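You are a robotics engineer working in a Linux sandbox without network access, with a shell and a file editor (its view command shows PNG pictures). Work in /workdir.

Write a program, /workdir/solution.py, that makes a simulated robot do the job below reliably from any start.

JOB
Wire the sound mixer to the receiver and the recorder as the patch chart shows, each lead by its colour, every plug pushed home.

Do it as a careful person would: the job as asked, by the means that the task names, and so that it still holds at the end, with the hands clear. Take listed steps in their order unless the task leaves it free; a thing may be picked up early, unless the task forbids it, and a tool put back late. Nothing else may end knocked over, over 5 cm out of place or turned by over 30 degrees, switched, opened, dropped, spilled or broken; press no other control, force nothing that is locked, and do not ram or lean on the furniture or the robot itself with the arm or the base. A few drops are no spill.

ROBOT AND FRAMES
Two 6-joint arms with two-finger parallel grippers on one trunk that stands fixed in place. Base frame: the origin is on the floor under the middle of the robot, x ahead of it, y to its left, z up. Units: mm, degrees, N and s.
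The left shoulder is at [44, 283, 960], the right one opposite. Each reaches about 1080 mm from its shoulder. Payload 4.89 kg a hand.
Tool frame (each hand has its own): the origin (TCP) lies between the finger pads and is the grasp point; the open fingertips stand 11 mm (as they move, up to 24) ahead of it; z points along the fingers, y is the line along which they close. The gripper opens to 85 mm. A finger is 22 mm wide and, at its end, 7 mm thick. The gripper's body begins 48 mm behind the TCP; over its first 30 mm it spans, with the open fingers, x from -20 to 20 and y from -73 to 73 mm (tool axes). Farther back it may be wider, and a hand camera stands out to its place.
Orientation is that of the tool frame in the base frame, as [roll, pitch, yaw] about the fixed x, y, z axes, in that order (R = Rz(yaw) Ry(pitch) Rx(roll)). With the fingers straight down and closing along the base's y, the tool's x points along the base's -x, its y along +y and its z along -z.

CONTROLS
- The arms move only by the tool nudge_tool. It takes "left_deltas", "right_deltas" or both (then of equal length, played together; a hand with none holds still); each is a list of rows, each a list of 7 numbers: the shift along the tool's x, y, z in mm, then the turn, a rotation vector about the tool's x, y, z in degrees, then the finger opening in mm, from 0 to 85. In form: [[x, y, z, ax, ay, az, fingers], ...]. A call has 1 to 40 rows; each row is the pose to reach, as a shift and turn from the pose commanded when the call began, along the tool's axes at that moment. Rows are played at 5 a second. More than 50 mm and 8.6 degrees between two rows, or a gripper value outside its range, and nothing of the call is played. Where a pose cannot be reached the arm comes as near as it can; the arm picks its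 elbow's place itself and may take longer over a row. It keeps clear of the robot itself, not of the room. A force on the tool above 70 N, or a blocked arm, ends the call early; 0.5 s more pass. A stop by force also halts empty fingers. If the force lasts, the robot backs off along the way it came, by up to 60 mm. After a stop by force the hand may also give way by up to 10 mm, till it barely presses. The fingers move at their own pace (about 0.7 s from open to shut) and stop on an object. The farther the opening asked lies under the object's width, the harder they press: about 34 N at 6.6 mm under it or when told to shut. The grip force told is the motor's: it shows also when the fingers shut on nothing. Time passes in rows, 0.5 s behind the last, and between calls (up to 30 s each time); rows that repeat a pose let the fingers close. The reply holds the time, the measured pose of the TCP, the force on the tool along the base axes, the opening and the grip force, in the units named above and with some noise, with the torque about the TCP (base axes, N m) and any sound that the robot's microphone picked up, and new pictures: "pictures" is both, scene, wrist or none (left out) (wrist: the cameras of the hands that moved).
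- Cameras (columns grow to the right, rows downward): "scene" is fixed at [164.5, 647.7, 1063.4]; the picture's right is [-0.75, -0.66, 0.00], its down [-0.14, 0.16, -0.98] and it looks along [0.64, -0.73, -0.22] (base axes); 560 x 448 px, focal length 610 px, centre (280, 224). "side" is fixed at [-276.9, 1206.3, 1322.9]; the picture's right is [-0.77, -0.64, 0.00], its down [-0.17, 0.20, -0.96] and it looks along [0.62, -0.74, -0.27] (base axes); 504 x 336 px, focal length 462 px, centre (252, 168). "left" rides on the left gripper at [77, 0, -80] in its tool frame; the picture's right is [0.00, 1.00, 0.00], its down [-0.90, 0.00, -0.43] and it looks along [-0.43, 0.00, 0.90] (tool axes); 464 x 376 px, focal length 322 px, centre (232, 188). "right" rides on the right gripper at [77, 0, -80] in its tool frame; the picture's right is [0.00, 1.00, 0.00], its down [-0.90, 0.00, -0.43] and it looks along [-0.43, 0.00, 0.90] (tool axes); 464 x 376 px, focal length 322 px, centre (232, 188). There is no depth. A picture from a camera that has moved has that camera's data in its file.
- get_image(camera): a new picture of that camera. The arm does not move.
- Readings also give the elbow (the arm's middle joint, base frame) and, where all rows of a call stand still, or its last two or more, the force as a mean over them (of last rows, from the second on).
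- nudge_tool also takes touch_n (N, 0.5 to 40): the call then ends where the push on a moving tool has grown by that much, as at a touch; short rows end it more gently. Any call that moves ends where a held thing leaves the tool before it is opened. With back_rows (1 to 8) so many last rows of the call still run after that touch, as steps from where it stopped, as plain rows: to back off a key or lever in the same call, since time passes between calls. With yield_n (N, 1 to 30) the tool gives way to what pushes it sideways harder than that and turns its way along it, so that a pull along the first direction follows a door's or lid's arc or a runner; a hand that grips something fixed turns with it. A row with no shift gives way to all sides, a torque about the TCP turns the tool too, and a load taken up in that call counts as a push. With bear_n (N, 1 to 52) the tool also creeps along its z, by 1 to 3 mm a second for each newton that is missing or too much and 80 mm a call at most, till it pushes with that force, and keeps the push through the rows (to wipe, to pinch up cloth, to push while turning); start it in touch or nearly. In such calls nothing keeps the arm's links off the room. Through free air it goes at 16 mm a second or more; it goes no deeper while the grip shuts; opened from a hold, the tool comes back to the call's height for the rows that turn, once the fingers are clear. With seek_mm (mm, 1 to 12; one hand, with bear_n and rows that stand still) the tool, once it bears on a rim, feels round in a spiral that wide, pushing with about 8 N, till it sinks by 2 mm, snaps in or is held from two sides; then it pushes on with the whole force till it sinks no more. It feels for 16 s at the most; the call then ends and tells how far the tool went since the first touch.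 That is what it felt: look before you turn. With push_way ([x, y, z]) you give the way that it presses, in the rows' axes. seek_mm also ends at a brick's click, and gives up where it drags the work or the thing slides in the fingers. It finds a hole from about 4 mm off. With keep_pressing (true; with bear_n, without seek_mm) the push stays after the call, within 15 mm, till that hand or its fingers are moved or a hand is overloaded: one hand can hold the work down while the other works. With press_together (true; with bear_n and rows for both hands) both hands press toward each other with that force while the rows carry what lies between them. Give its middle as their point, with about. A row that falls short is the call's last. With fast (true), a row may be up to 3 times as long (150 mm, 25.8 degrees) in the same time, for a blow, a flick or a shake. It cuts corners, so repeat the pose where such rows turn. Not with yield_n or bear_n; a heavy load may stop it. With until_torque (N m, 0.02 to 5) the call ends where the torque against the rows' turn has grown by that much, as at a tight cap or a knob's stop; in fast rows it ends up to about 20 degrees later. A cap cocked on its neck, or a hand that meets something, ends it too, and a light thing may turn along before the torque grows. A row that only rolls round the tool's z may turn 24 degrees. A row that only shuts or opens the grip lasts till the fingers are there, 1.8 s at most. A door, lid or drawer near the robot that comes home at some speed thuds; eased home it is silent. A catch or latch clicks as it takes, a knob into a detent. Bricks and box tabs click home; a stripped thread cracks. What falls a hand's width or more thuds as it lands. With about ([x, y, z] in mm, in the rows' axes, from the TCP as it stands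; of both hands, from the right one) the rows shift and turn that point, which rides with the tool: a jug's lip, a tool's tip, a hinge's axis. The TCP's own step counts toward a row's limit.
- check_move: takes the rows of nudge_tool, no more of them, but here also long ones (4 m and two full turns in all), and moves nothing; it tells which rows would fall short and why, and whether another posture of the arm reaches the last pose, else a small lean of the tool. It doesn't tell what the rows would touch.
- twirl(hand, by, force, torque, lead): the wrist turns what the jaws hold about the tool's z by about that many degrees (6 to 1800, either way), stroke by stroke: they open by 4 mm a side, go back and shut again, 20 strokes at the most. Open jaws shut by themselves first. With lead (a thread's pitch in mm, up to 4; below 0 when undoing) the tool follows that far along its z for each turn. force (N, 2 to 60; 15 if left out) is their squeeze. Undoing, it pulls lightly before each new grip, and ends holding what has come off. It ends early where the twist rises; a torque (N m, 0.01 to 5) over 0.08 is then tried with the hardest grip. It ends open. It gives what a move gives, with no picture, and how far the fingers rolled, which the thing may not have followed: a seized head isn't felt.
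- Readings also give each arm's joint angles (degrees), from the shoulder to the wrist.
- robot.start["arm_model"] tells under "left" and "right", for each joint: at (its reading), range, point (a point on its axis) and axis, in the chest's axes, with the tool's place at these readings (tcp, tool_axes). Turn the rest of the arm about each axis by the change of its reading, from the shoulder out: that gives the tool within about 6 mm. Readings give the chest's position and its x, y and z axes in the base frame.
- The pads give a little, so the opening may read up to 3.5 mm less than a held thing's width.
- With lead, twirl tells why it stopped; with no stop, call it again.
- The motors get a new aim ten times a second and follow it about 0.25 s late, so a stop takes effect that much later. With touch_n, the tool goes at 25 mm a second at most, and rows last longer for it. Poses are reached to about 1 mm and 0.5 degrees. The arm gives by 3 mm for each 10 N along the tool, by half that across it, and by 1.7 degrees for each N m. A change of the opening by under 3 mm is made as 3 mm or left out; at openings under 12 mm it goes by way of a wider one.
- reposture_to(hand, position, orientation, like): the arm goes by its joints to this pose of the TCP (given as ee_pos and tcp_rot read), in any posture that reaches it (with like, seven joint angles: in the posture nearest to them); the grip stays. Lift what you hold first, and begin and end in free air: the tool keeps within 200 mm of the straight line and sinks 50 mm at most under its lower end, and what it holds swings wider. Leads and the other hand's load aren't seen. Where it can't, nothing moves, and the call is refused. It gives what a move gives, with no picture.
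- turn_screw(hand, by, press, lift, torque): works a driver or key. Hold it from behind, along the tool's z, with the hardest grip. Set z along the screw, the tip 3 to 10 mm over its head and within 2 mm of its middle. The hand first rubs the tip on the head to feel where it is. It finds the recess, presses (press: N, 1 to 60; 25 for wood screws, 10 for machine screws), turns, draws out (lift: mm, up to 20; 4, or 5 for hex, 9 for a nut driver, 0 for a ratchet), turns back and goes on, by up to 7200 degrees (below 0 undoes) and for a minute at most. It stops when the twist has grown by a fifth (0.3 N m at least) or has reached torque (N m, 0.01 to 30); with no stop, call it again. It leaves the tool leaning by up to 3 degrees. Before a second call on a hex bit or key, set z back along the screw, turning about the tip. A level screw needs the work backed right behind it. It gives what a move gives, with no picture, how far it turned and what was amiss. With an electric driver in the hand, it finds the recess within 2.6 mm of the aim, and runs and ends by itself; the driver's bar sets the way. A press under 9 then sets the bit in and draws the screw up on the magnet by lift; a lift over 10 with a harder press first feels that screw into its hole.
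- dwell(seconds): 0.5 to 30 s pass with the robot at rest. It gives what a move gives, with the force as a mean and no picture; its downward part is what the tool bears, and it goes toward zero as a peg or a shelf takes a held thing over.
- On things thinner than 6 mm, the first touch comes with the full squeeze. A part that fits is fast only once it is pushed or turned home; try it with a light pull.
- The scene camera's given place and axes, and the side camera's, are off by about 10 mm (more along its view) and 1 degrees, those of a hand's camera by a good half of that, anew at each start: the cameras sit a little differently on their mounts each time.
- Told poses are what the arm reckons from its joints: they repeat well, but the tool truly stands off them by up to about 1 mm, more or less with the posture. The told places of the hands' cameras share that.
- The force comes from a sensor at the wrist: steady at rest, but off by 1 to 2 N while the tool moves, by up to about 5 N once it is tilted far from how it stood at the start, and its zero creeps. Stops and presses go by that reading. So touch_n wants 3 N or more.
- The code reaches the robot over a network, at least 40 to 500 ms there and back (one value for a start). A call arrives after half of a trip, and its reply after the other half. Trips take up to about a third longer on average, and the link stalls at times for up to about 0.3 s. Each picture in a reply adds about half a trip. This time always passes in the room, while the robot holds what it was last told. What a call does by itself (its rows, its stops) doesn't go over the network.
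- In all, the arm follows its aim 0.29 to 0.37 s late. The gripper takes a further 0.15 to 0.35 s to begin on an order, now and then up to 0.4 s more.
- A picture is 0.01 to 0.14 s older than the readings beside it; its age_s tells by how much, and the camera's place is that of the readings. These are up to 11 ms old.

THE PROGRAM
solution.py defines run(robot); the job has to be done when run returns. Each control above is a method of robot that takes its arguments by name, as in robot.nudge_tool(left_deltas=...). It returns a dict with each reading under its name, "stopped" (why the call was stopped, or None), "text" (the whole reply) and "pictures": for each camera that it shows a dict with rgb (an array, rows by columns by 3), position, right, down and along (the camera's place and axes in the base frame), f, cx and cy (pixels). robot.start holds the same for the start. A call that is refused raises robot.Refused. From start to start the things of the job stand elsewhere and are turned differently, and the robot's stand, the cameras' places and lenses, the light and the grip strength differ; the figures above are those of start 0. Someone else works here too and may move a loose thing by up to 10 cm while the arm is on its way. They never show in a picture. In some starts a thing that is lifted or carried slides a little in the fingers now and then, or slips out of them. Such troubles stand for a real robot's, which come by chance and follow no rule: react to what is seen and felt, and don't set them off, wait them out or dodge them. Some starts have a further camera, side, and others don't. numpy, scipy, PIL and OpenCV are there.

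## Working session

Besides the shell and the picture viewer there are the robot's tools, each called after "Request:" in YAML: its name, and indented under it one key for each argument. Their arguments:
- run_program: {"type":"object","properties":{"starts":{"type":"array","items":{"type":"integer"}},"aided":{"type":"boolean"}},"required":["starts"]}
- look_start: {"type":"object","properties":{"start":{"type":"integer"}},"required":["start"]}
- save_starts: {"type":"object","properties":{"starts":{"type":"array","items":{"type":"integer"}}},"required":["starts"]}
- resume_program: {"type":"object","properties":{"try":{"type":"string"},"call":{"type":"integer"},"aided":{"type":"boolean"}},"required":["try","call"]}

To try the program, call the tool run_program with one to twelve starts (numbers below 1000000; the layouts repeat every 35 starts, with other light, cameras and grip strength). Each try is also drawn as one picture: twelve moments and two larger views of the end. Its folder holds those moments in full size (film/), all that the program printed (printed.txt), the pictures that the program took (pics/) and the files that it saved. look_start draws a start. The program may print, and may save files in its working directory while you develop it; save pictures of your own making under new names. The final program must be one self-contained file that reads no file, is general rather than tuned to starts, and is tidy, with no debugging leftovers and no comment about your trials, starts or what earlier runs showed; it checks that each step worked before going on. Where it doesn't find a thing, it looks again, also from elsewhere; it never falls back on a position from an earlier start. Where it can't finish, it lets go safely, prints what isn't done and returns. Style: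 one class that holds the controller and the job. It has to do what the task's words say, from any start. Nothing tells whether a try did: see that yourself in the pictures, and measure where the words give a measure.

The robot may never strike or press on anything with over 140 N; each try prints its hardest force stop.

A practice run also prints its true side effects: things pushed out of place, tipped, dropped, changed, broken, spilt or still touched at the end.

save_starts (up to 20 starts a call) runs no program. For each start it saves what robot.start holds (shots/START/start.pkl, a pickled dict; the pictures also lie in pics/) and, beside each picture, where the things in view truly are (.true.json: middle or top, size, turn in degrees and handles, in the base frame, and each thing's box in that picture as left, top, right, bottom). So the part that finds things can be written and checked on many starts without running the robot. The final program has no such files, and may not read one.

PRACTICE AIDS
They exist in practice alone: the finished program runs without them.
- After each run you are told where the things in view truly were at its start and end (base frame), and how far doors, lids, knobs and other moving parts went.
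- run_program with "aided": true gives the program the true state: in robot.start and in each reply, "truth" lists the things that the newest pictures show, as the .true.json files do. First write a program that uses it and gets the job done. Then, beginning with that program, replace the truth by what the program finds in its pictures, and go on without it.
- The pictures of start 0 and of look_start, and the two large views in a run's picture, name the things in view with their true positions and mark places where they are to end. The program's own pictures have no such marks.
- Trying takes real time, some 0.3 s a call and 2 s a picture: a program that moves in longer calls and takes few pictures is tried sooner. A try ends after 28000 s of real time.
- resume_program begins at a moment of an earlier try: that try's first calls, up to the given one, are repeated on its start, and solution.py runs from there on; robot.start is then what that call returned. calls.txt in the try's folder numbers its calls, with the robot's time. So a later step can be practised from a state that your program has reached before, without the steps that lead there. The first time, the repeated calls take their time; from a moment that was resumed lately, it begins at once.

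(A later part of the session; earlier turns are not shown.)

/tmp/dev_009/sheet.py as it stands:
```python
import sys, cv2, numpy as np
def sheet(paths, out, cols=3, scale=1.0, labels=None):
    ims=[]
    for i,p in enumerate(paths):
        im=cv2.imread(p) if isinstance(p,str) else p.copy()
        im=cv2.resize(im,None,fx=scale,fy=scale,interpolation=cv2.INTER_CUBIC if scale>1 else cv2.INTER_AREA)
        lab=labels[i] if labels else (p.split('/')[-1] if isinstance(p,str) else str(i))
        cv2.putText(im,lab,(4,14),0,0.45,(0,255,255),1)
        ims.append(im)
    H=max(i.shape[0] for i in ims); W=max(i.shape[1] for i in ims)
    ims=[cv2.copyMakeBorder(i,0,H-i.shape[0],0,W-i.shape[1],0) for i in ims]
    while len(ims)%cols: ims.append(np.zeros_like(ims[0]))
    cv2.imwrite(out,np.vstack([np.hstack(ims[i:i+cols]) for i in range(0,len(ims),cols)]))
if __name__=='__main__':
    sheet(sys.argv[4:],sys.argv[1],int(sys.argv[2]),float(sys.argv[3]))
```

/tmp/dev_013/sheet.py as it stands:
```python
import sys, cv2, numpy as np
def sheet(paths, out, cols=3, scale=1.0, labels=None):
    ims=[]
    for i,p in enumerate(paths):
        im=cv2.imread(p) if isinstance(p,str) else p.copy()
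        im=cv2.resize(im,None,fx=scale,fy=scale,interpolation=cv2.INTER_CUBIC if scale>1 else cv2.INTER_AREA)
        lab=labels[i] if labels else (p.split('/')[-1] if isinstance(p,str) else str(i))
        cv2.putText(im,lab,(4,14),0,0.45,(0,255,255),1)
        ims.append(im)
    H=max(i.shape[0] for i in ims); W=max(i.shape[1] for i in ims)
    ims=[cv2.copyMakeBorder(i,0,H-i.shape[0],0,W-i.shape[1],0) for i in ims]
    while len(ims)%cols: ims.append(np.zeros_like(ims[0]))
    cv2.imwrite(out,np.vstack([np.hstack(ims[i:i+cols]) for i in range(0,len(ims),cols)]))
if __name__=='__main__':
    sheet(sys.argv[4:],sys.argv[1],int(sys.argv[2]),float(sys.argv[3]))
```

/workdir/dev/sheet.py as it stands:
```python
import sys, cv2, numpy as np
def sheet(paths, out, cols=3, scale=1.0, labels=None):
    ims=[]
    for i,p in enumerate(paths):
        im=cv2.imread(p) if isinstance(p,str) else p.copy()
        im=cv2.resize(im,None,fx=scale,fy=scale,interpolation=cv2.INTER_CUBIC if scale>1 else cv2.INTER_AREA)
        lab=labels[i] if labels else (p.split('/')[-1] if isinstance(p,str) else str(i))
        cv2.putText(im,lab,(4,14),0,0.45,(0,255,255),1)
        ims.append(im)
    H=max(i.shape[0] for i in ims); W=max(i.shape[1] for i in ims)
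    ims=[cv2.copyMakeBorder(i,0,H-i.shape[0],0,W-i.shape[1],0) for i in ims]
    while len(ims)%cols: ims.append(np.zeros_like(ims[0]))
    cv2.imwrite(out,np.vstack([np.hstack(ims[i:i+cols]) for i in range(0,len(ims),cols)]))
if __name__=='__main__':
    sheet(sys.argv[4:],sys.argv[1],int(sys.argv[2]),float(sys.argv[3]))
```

```bash
cd /workdir && python dev/lg.py 015_start78 | cut -c1-330 | head -220; ls runs/015_start78 runs/015_start78/film
```

```text
@23 p9 calibration right 33 [1.5 -5.7 3.3 -0.3 0.3 -0.2 780.1 850.8 -37.8 3.4 856.1 -272.1 1.3] [0.1 0.2 0.4] | see13:b807/85/93(0.83),r746/-191/-88(0.82),y771/-204/-62(0.79),w770/105/68(0.74),g816/-189/-92(0.65)
@46 p20 calibration left 42 [7.7 -1.1 -5 -0.5 -0 -0.2 780.6 851.5 -36.8 3.3 860 209.6 0 ] [0.2 0.3 0.5] | see21:y691/230/91(0.92),r724/256/92(0.92),b807/82/92(0.86),g827/257/90(0.83),w769/103/68(0.72) | see22:b810/-361/-90(0.8),r745/-188/-89(0.77),y768/-201/-64(0.77),g815/-186/-91(0.67),w685/-332/-96(0.64) | see23:b809/-361/-90(
@54 p23 RIGHT [809.3 -360.7 746.8 -90 ] r r5 t0 c5.0 [0, 0] landed 0 22 -0.8 closed24 -0.7 | see25:w684/-332/-96(0.77)
@72 p25 LEFT [683.5 -331.8 746.8 -95.5] r r0 t0 c0.0 [0, 0] landed 0 22 -0.8 closed26 -0.4 | see27: | see28:y691/230/90(0.94),r724/256/92(0.92),g828/138/88(0.84) | see29:g827/139/88(0.91)
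@97 p29 BOOM [826.9 139.3 747.3 88 ] l r-20 t0 c20.0 [0, 3] landed 0 22 -0.4 closed30 0.4 | see31:y691/230/91(0.97),r724/256/92(0.93)
@114 p31 HOST [724.2 256.3 747.3 92.5] l r0 t0 c0.0 [0, 7] landed 0 22 -0.8 closed32 -0.4 | see33:y690/232/98(0.95),b771/209/112(0.81)
@132 p33 GUEST [689.6 232.1 747.3 98 ] l r0 t0 c0.0 [0, 0] landed 0 22 -0.9 closed34 -0.7 | see35:y736/-9/-88(0.86) | see36:b800/-233/-90(0.81),y737/-12/-90(0.76),g818/45/-70(0.66),w760/84/65(0.6),r749/22/-86(0.54) | see37:y738/-14/-90(0.73),g818/43/-72(0.66),w760/84/64(0.64),r749/21/-88(0.57) | see38:b799/-231/-90(0.77),w744/-3
@164 p40 OUT R [771.4 210.1 747.3 114 ] l r0 t0 c15.2 [0, 47] | see41:b798/-233/-90(0.93)
@169 p41 RIGHT [798.3 -232.6 746.8 -90 ] r r5 t0 c5.0 [0, 0] landed 0 22 -0.8 closed42 -0.4 lift (mixer, OUT R) 26.7 [-569.9] h0.8 box43[851 -37.9 3.4] 0.84 h0.4 entered 11.6 pushed T 20.5 | see45:w760/82/64(0.69)
@195 p45 OUT L [760.1 82.3 746.8 64 ] r r0 t0 c3.9 [0, 56] | see46:w742/-358/-86(0.67)
@200 p46 LEFT [742.5 -358.2 746.8 -85.5] r r0 t0 c0.0 [0, 32] landed 0 18 -0.8 closed47 -0.7 lift (mixer, OUT L) -98.0 [-544.9] h0.8 box48[852.6 -38.6 3.9] 0.92 h0.8 entered 12.4 pushed T 17.1 | see50:r746/16/-90(0.92),y756/-53/-95(0.91) | see51:y756/-52/-94(0.91),r746/16/-90(0.89) | see52:y756/-53/-92(0.72),r746/17/-90(0.65) | 
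@243 p55 IN 1 [804.7 -293.5 746.8 55.5] r r0 t10 c13.0 [0, 0] | see56:r765/462/91(0.96) | see57:y732/393/92(0.93),r765/462/92(0.85) | see58:y732/393/92(0.92),r766/462/92(0.83) | see59:y731/394/92(0.93) | see60:y756/-53/-96(0.72),r746/16/-92(0.66) | see61:g805/-294/55(0.69) | see62:b793/-525/-103(0.8),g893/-486/-32(0.69),w754/-46
@265 p63 BOOM [804.9 -293.3 746.8 55.5] r r0 t10 c13.0 [0, 0] landed 0 22 -0.9 closed64 -0.1 lift (mixer, IN 1) -350.9 [69.9] <thud@275> h-1.1 box65[853.2 -38.4 4 ] 0.68 h-1.0 entered 11.6 pushed T 35.4 | see67:y755/-53/-96(0.91),b717/8/98(0.91),r745/16/-91(0.87)
@292 p67 IN 2 [745.2 16.1 747.3 -91 ] l r0 t0 c1.2 [0, 167] landed -54 12 3.6 closed68 0.2 h0.2 box69[861.1 -32.8 0.1] 0.89 h-0.1 entered 12.0 pushed T 18.9 | see71:g817/-79/-4(0.76),y756/-61/-90(0.74)
@317 p71 IN 3 [755.7 -61.3 747.3 -89.5] l r0 t0 c5.7 [50, 34] landed -12 18 -0.5 closed72 -0.5 h0.4 box73[860.7 -33 -0.1] 0.86 h0.2 entered 12.2 pushed F 15.7 pushed F 2.0 pull 13.8 | see75: | see76:w834/-198/52(0.63),b741/-29/108(0.56) | see77:b741/-29/108(0.5) | see78: | see79:y736/333/87(0.92),r758/372/78(0.9) | see80: | see8
@391 p92 GUEST [735.1 333.2 747.3 86.5] l r0 t0 c0.0 [0, 118] landed 0 22 3.4 closed93 -0.1 h-0.1 box94[859.7 209.5 0.2] 0.86 h-0.1 entered 12.3 pushed T 20.8 | see96: | see97:r739/344/68(0.9) | see98:r738/344/68(0.95)
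@420 p98 HOST [738.2 344.1 747.3 67.5] l r0 t0 c0.0 [0, 5] landed 0 22 -0.7 closed99 0.0 h-0.5 box100[861.1 209.6 -0.2] 0.85 h-0.5 entered 11.8 pushed T 19.3 | see102:w834/-197/51(0.75)
@444 p102 LEFT [834.3 -197 746.8 51 ] r r0 t40 c26.4 [0, 4] landed 0 22 -0.9 closed103 -2.8 h1.6 | see105:w833/-195/51(0.77)
@464 p105 LEFT [833 -195 746.8 51 ] r r0 t40 c25.2 [0, 11] landed 0 22 -1.1 closed106 -1.5 h2.4 | see108:w833/-194/50(0.73)
@484 p108 LEFT [833.2 -194.2 746.8 50 ] r r0 t40 c25.2 [0, 8] landed 0 22 -1.1 closed109 -1.0 h2.5 | see111:b740/-29/108(0.48)
@504 p111 RIGHT [740.1 -29.3 746.8 107.5] r r0 t0 c0.8 [32, 53] landed -54 12 -0.7 closed112 8.2 h0.2 box113[856.1 -271.9 1.5] 0.9 h-1.0 entered 6.1 pushed F 1.7 pushed F 1.6 pull 0.4 | see115:b744/-34/106(0.77)
@536 p115 RIGHT [744 -33.5 746.8 106 ] r r0 t0 c0.9 [0, 36] landed 0 18 2.9 closed116 None | see117:b743/-34/107(0.81)
@550 p117 RIGHT [743.4 -33.8 746.8 107 ] r r0 t0 c0.8 [0, 21] landed 0 22 2.5 closed118 None | see119:b745/-36/108(0.71),w803/-243/12(0.63) | see120: | see121:w802/-244/15(0.74) | see122: | see123: | see124: | see125: | see126: | see127: | see128:w802/-244/14(0.71) | see129: | see130: | see131:b756/-37/116(0.71),w805/-244/12(0.5
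@606 p134 LEFT [802.3 -244.1 746.8 14 ] r r0 t0 c0.0 [0, 0] landed 0 22 -0.8 closed135 0.2 h0.0 box136[858.7 -273.1 2 ] 0.87 h-0.7 entered 12.0 pushed T 22.9 | see138:b743/-34/105(0.8)
@629 p138 RIGHT [742.9 -34.2 746.8 105 ] r r0 t0 c0.8 [0, 26] landed 0 22 2.9 closed139 None | see140:b744/-34/106(0.82)
@643 p140 RIGHT [744.2 -33.5 746.8 105.5] r r0 t0 c0.9 [0, 36] landed 0 18 2.9 closed141 None | see142:b745/-35/105(0.81)
@657 p142 RIGHT [745.2 -34.8 746.8 105 ] r r0 t0 c0.9 [0, 42] landed -40 12 -0.7 closed143 None | see144:b749/-33/104(0.75) | see145: | see146: | see147: | see148: | see149: | see150: | see151: | see152: | see153: | see154: | see155: | see156:b758/-35/115(0.74) | see157: | see158: | see159:b747/-32/102(0.82)
@715 p159 RIGHT [746.9 -32.2 746.8 102 ] r r0 t0 c1.0 [0, 38] landed -24 18 -0.9 closed160 None | see161:b746/-34/103(0.78)
@730 p161 RIGHT [745.7 -34.2 746.8 103 ] r r0 t0 c0.9 [0, 37] landed -24 18 -0.6 closed162 None | see163:b746/-34/103(0.79)
@745 p163 RIGHT [745.8 -34.1 746.8 103 ] r r0 t0 c0.9 [0, 37] landed -24 18 -0.9 closed164 None box165[861.4 -34 0.1] 0.97
@759 p165 gaps {OUT R: -0.2, IN 1: -0.2, IN 3: 4.1, OUT L: -0.2, IN 2: -0.4} closed166 -0.7 pushed F 1.8 pushed F 3.9 box167[861 209.8 0.1] 0.9
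@772 p167 gaps {GUEST: -0.4, HOST: -0.8} box168[860.9 -269.9 -0.1] 0.96
@775 p168 gaps {LEFT: 0.0} box169[861.6 -34.2 0.1] 0.92
@777 p169 gaps {OUT R: -0.2, IN 1: -0.4, IN 3: 3.5, OUT L: -0.2, IN 2: -0.2} closed170 -0.5 pushed F 0.7 pushed F 4.3 box171[861.2 209.8 -0.1] 0.9
@790 p171 gaps {GUEST: -0.6, HOST: -0.2} box172[860.7 -269.9 -0.2] 0.97
@793 p172 gaps {LEFT: -0.4} box173[861.2 -34 0.1] 0.93
@795 p173 gaps {OUT R: -0.4, IN 1: -0.4, IN 3: 3.5, OUT L: -0.4, IN 2: -0.4} closed174 -0.4 pushed F 1.7 pushed F 1.8 box175[861.4 209.6 -0.1] 0.9
@808 p175 gaps {GUEST: -0.6, HOST: 0.0} box176[860.7 -269.9 -0.2] 0.97
@811 p176 gaps {LEFT: -0.2}
@812 p176 END filled 8 tries {BOOM: 9, LEFT: 4, RIGHT: 9} real 1398
runs/015_start78:
calls.txt
film
film.png
log.txt
pics
pics.pkl
printed.txt
solution.py

runs/015_start78/film:
00_0s.png
01_51s.png
02_106s.png
03_154s.png
04_256s.png
05_394s.png
06_645s.png
07_857s.png
08_1057s.png
09_1237s.png
10_1522s.png
11_1863s.png
```

```bash
cd /workdir && cat dev/pv.py; cat dev/lg.py; python dev/lg.py 015_start78 | sed -n '7p;10,11p' | cut -c1-1800; python dev/pv.py 015_start78 13,21,22,23,25,27,28,29,31,33,35,36 4
```

```text
"""pv.py run idx,idx,... [cols scale crop] -> dev/o.png"""
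import sys, pickle, cv2, numpy as np
sys.path.insert(0,'/workdir/dev')
from sheet import sheet
def load(run):
    d=pickle.load(open(f'/workdir/runs/{run}/pics.pkl','rb'))
    for p in d['pics']:
        p['pic']['rgb']=cv2.imdecode(p['pic']['png'],1)
    return d
if __name__=='__main__':
    d=load(sys.argv[1]); idx=[]
    for t in sys.argv[2].split(','):
        if '-' in t: a,b=t.split('-'); idx+=list(range(int(a),int(b)+1))
        else: idx.append(int(t))
    idx=[i for i in idx if i<len(d['pics'])]
    cols=int(sys.argv[3]) if len(sys.argv)>3 else 3; sc=float(sys.argv[4]) if len(sys.argv)>4 else 1
    crop=[int(v) for v in sys.argv[5].split(',')] if len(sys.argv)>5 else [0,0,464,376]
    sheet([np.ascontiguousarray(d['pics'][i]['pic']['rgb'][crop[1]:crop[3],crop[0]:crop[2],::-1]) for i in idx],'/workdir/dev/o.png',cols,sc,[f"{i} {d['pics'][i]['hand'][0]} {d['pics'][i]['who'][:30]}" for i in idx])
"""lg.py run [from_call to_call]: compact notes, or the full lines for a range of calls"""
import sys,re
L=open(f'/workdir/runs/{sys.argv[1]}/log.txt').read().split('\n')
def short(l):
    l=re.sub(r'np.float64\(([^)]*)\)',r'\1',l); l=re.sub(r'(\.\d)\d{3,}',r'\1',l); l=re.sub(r'namespace|array|hand=|[\'"]','',l); l=re.sub(r' +',' ',l).replace('[ ','[')
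    l=re.sub(r'\. ',' ',l).replace('.]',']').replace('#','')
    return l
if len(sys.argv)>2:
    a,b=int(sys.argv[2]),int(sys.argv[3]); c=0
    for l in L:
        if l[:1].isdigit(): c=int(l.split()[0])
        if a<=c<=b: print(short(l)[:330])
else:
    c=0; pic=''; out=''
    for l in L:
        if l[:1].isdigit():
            c=int(l.split()[0]); m=re.search(r'PIC(\d+)',l)
            if m: pic=m.group(1)
            if 'STOP' in l: out+=f' <STOP@{c}>'
            if 'thud' in l: out+=f' <thud@{c}>'
            continue
        s=short(l).strip(); w=s.split(' ')[0]
        if w in('aim','label','') or not l.startswith('#'): continue
        if w=='spotted':
            out+=f' | see{pic}:'+','.join(f'{m[0][0]}{round(float(m[1]))}/{round(float(m[2]))}/{round(float(m[4]))}({m[5]})' for m in re.findall(r'\((\w+), \[(\S+), (\S+), (\S+), (\S+)\], (\S+)\)',s) if float(m[5])>0.42)
        elif w=='pick':
            m=re.search(r'pick \((.*?)\) \[(.*?)\] \((\w)\w+, roll=(\S+), tilt=(\S+), cost=(\S+),',s)
            out+=f'\n@{c} p{pic} {m[1].split(", ")[1]} [{m[2]}] {m[3]} r{m[4]} t{m[5]} c{m[6]} {s[s.rindex("["):]}' if m else '\n'+s
        elif w=='closed': out+=f' closed{pic} '+s.split()[1]
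        elif w=='hold': out+=' h'+s.split()[1]
        elif w=='box': out+=f' box{pic}'+s[s.index('['):]
        elif w in('gaps','calibration','END'): out+=f'\n@{c} p{pic} '+re.sub(r'\(\w+, ([\w ]+)\)',r'\1',s)
        elif w=='END': out+='\n'+s
        elif w=='seek': out+=' seek '+' '.join(s.split()[1:3])
        else: out+=' '+s[:200].replace('True','T').replace('False','F')
    print(out)
@114 p31 HOST [724.2 256.3 747.3 92.5] l r0 t0 c0.0 [0, 7] landed 0 22 -0.8 closed32 -0.4 | see33:y690/232/98(0.95),b771/209/112(0.81)
@169 p41 RIGHT [798.3 -232.6 746.8 -90 ] r r5 t0 c5.0 [0, 0] landed 0 22 -0.8 closed42 -0.4 lift (mixer, OUT R) 26.7 [-569.9] h0.8 box43[851 -37.9 3.4] 0.84 h0.4 entered 11.6 pushed T 20.5 | see45:w760/82/64(0.69)
@195 p45 OUT L [760.1 82.3 746.8 64 ] r r0 t0 c3.9 [0, 56] | see46:w742/-358/-86(0.67)
```

View /workdir/dev/o.png

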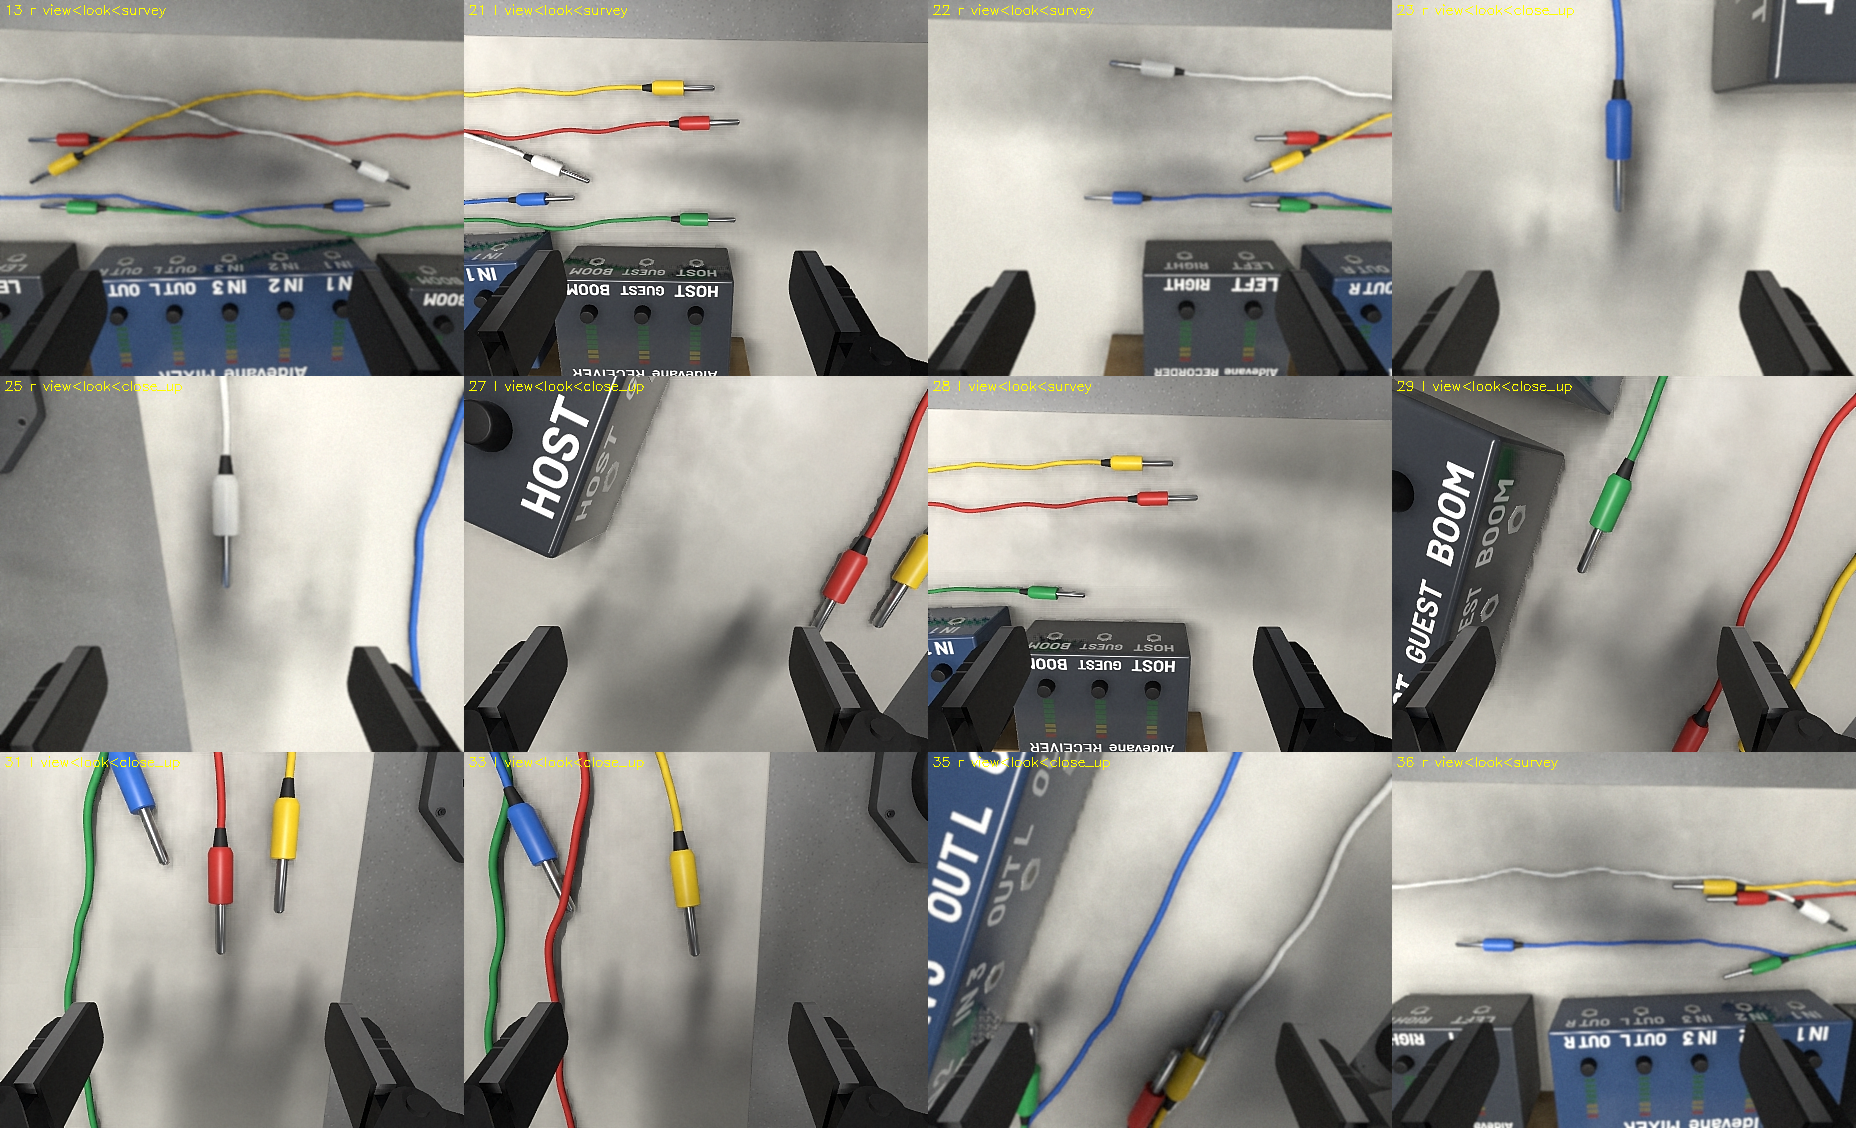

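```bash
cd /workdir && python dev/pv.py 015_start78 40,43,45,48,50,53,55,61,62,65,67,76 4
```

```text
(no output)
```

View /workdir/dev/o.png

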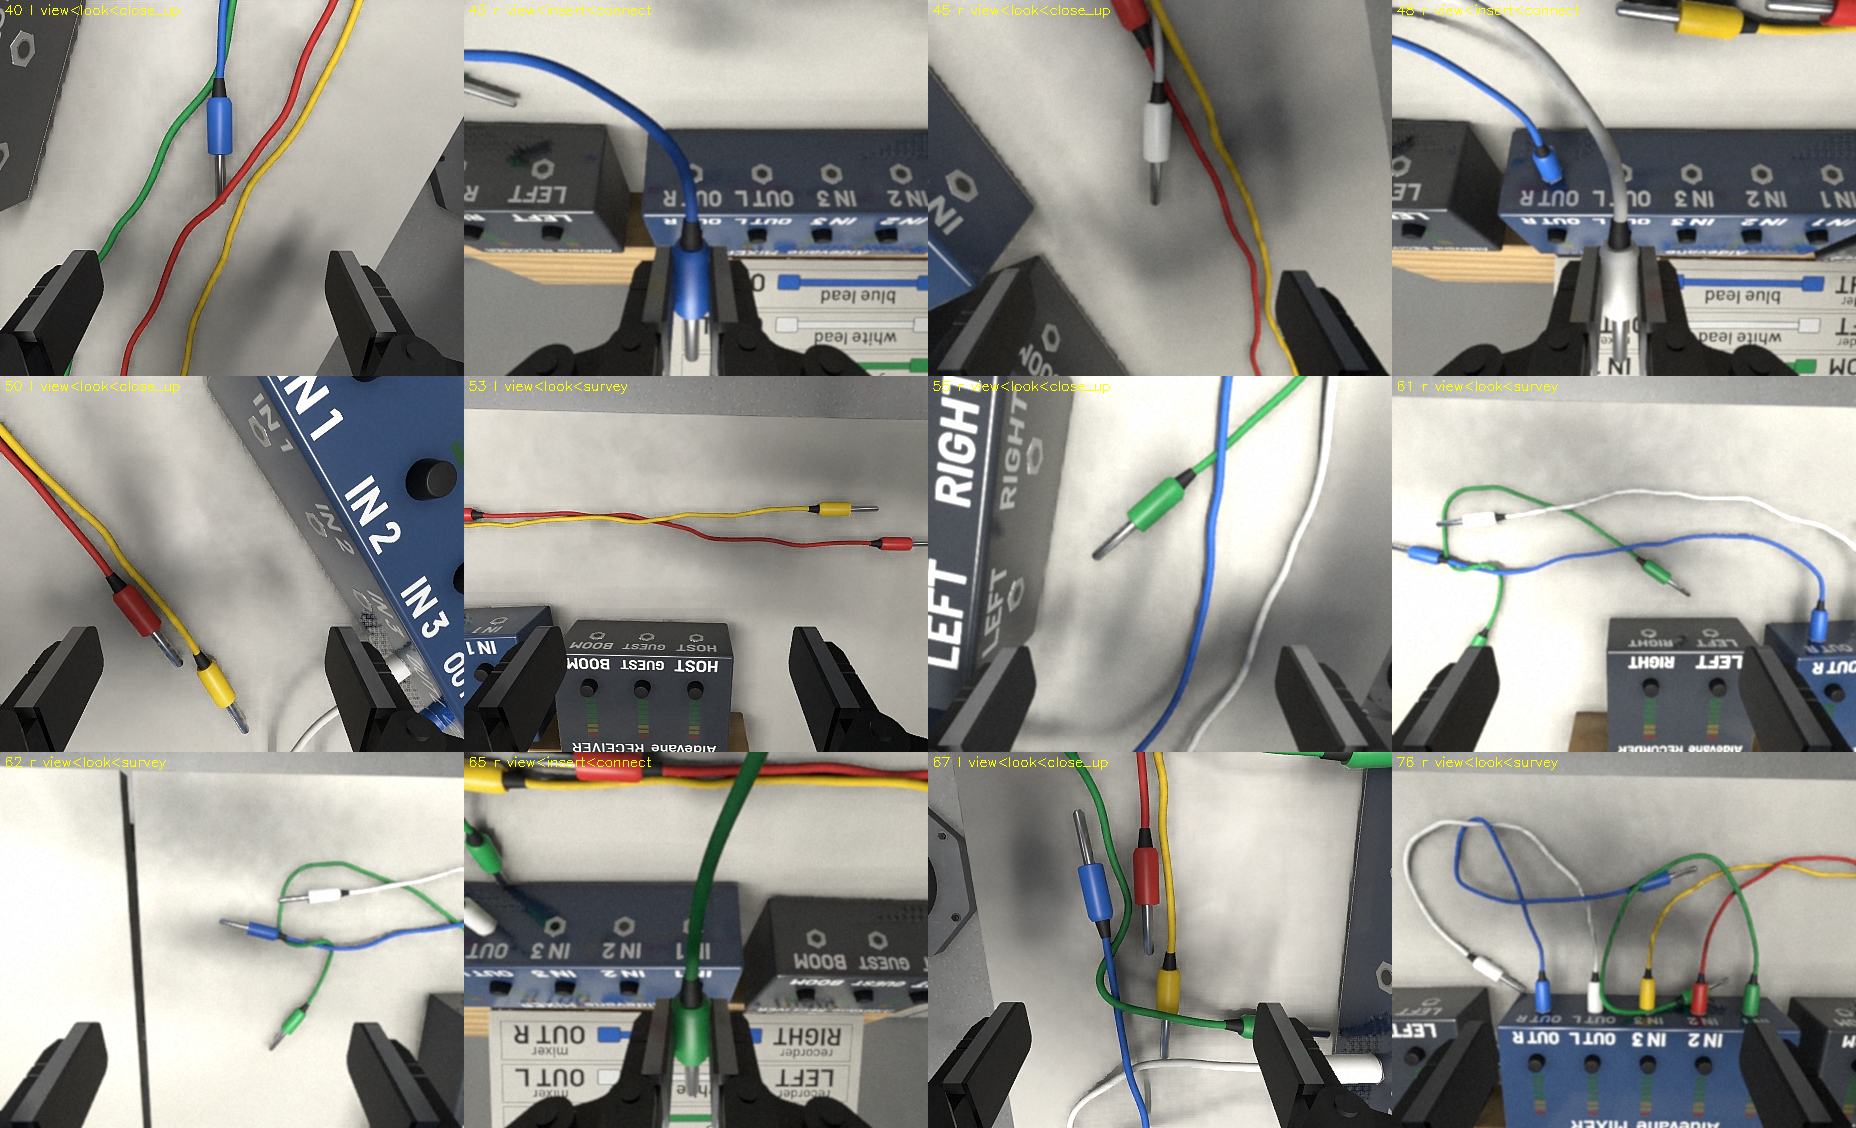

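```bash
cd /workdir && python dev/pv.py 015_start78 111,112,115,116,117,118,138,139,159,160,165,166 4; for r in runs/01[2-5]_*; do echo -n "$(basename $r): lifts $(grep -c '^# lift' $r/log.txt) picks $(grep -c '^# pick' $r/log.txt) closedNone $(grep -c '^# closed None' $r/log.txt) thud $(grep -c thud $r/log.txt); "; s=${r##*start}; echo "layout $((s%35))"; done
```

```text
012_start10: lifts 1 picks 16 closedNone 0 thud 0; layout 10
012_start13: lifts 0 picks 15 closedNone 0 thud 0; layout 13
012_start17: lifts 2 picks 17 closedNone 0 thud 0; layout 17
012_start2: lifts 1 picks 16 closedNone 0 thud 0; layout 2
012_start22: lifts 0 picks 15 closedNone 0 thud 0; layout 22
012_start30: lifts 2 picks 16 closedNone 0 thud 0; layout 30
012_start31: lifts 1 picks 19 closedNone 0 thud 0; layout 31
012_start32: lifts 2 picks 16 closedNone 0 thud 0; layout 32
012_start34: lifts 1 picks 18 closedNone 0 thud 0; layout 34
012_start4: lifts 1 picks 18 closedNone 0 thud 0; layout 4
012_start6: lifts 1 picks 16 closedNone 0 thud 0; layout 6
012_start9: lifts 0 picks 15 closedNone 0 thud 0; layout 9
013_start35: lifts 0 picks 15 closedNone 0 thud 0; layout 0
013_start38: lifts 0 picks 15 closedNone 0 thud 0; layout 3
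013_start40: lifts 0 picks 15 closedNone 0 thud 0; layout 5
013_start42: lifts 0 picks 15 closedNone 0 thud 0; layout 7
013_start46: lifts 0 picks 15 closedNone 0 thud 0; layout 11
013_start47: lifts 0 picks 17 closedNone 0 thud 0; layout 12
013_start50: lifts 0 picks 15 closedNone 0 thud 0; layout 15
013_start53: lifts 0 picks 15 closedNone 0 thud 0; layout 18
013_start54: lifts 0 picks 16 closedNone 0 thud 0; layout 19
013_start55: lifts 0 picks 15 closedNone 0 thud 0; layout 20
013_start56: lifts 0 picks 15 closedNone 0 thud 0; layout 21
013_start58: lifts 0 picks 15 closedNone 0 thud 0; layout 23
014_start36: lifts 0 picks 15 closedNone 0 thud 1; layout 1
014_start43: lifts 2 picks 18 closedNone 0 thud 0; layout 8
014_start49: lifts 1 picks 15 closedNone 0 thud 0; layout 14
014_start51: lifts 1 picks 15 closedNone 1 thud 2; layout 16
014_start59: lifts 1 picks 15 closedNone 0 thud 0; layout 24
014_start60: lifts 0 picks 18 closedNone 0 thud 1; layout 25
014_start61: lifts 1 picks 16 closedNone 0 thud 0; layout 26
014_start62: lifts 0 picks 15 closedNone 0 thud 0; layout 27
014_start63: lifts 1 picks 14 closedNone 0 thud 0; layout 28
014_start64: lifts 0 picks 15 closedNone 0 thud 0; layout 29
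014_start66: lifts 1 picks 18 closedNone 0 thud 0; layout 31
014_start68: lifts 0 picks 15 closedNone 0 thud 0; layout 33
015_start102: lifts 2 picks 16 closedNone 0 thud 0; layout 32
015_start121: lifts 1 picks 19 closedNone 0 thud 0; layout 16
015_start133: lifts 0 picks 15 closedNone 0 thud 0; layout 28
015_start156: lifts 1 picks 17 closedNone 0 thud 0; layout 16
015_start75: lifts 1 picks 15 closedNone 0 thud 0; layout 5
015_start76: lifts 1 picks 17 closedNone 1 thud 0; layout 6
015_start78: lifts 3 picks 28 closedNone 8 thud 1; layout 8
015_start84: lifts 1 picks 15 closedNone 0 thud 0; layout 14
015_start86: lifts 2 picks 19 closedNone 0 thud 0; layout 16
015_start91: lifts 0 picks 15 closedNone 0 thud 0; layout 21
015_start92: lifts 0 picks 15 closedNone 0 thud 0; layout 22
015_start98: lifts 0 picks 16 closedNone 0 thud 0; layout 28
```

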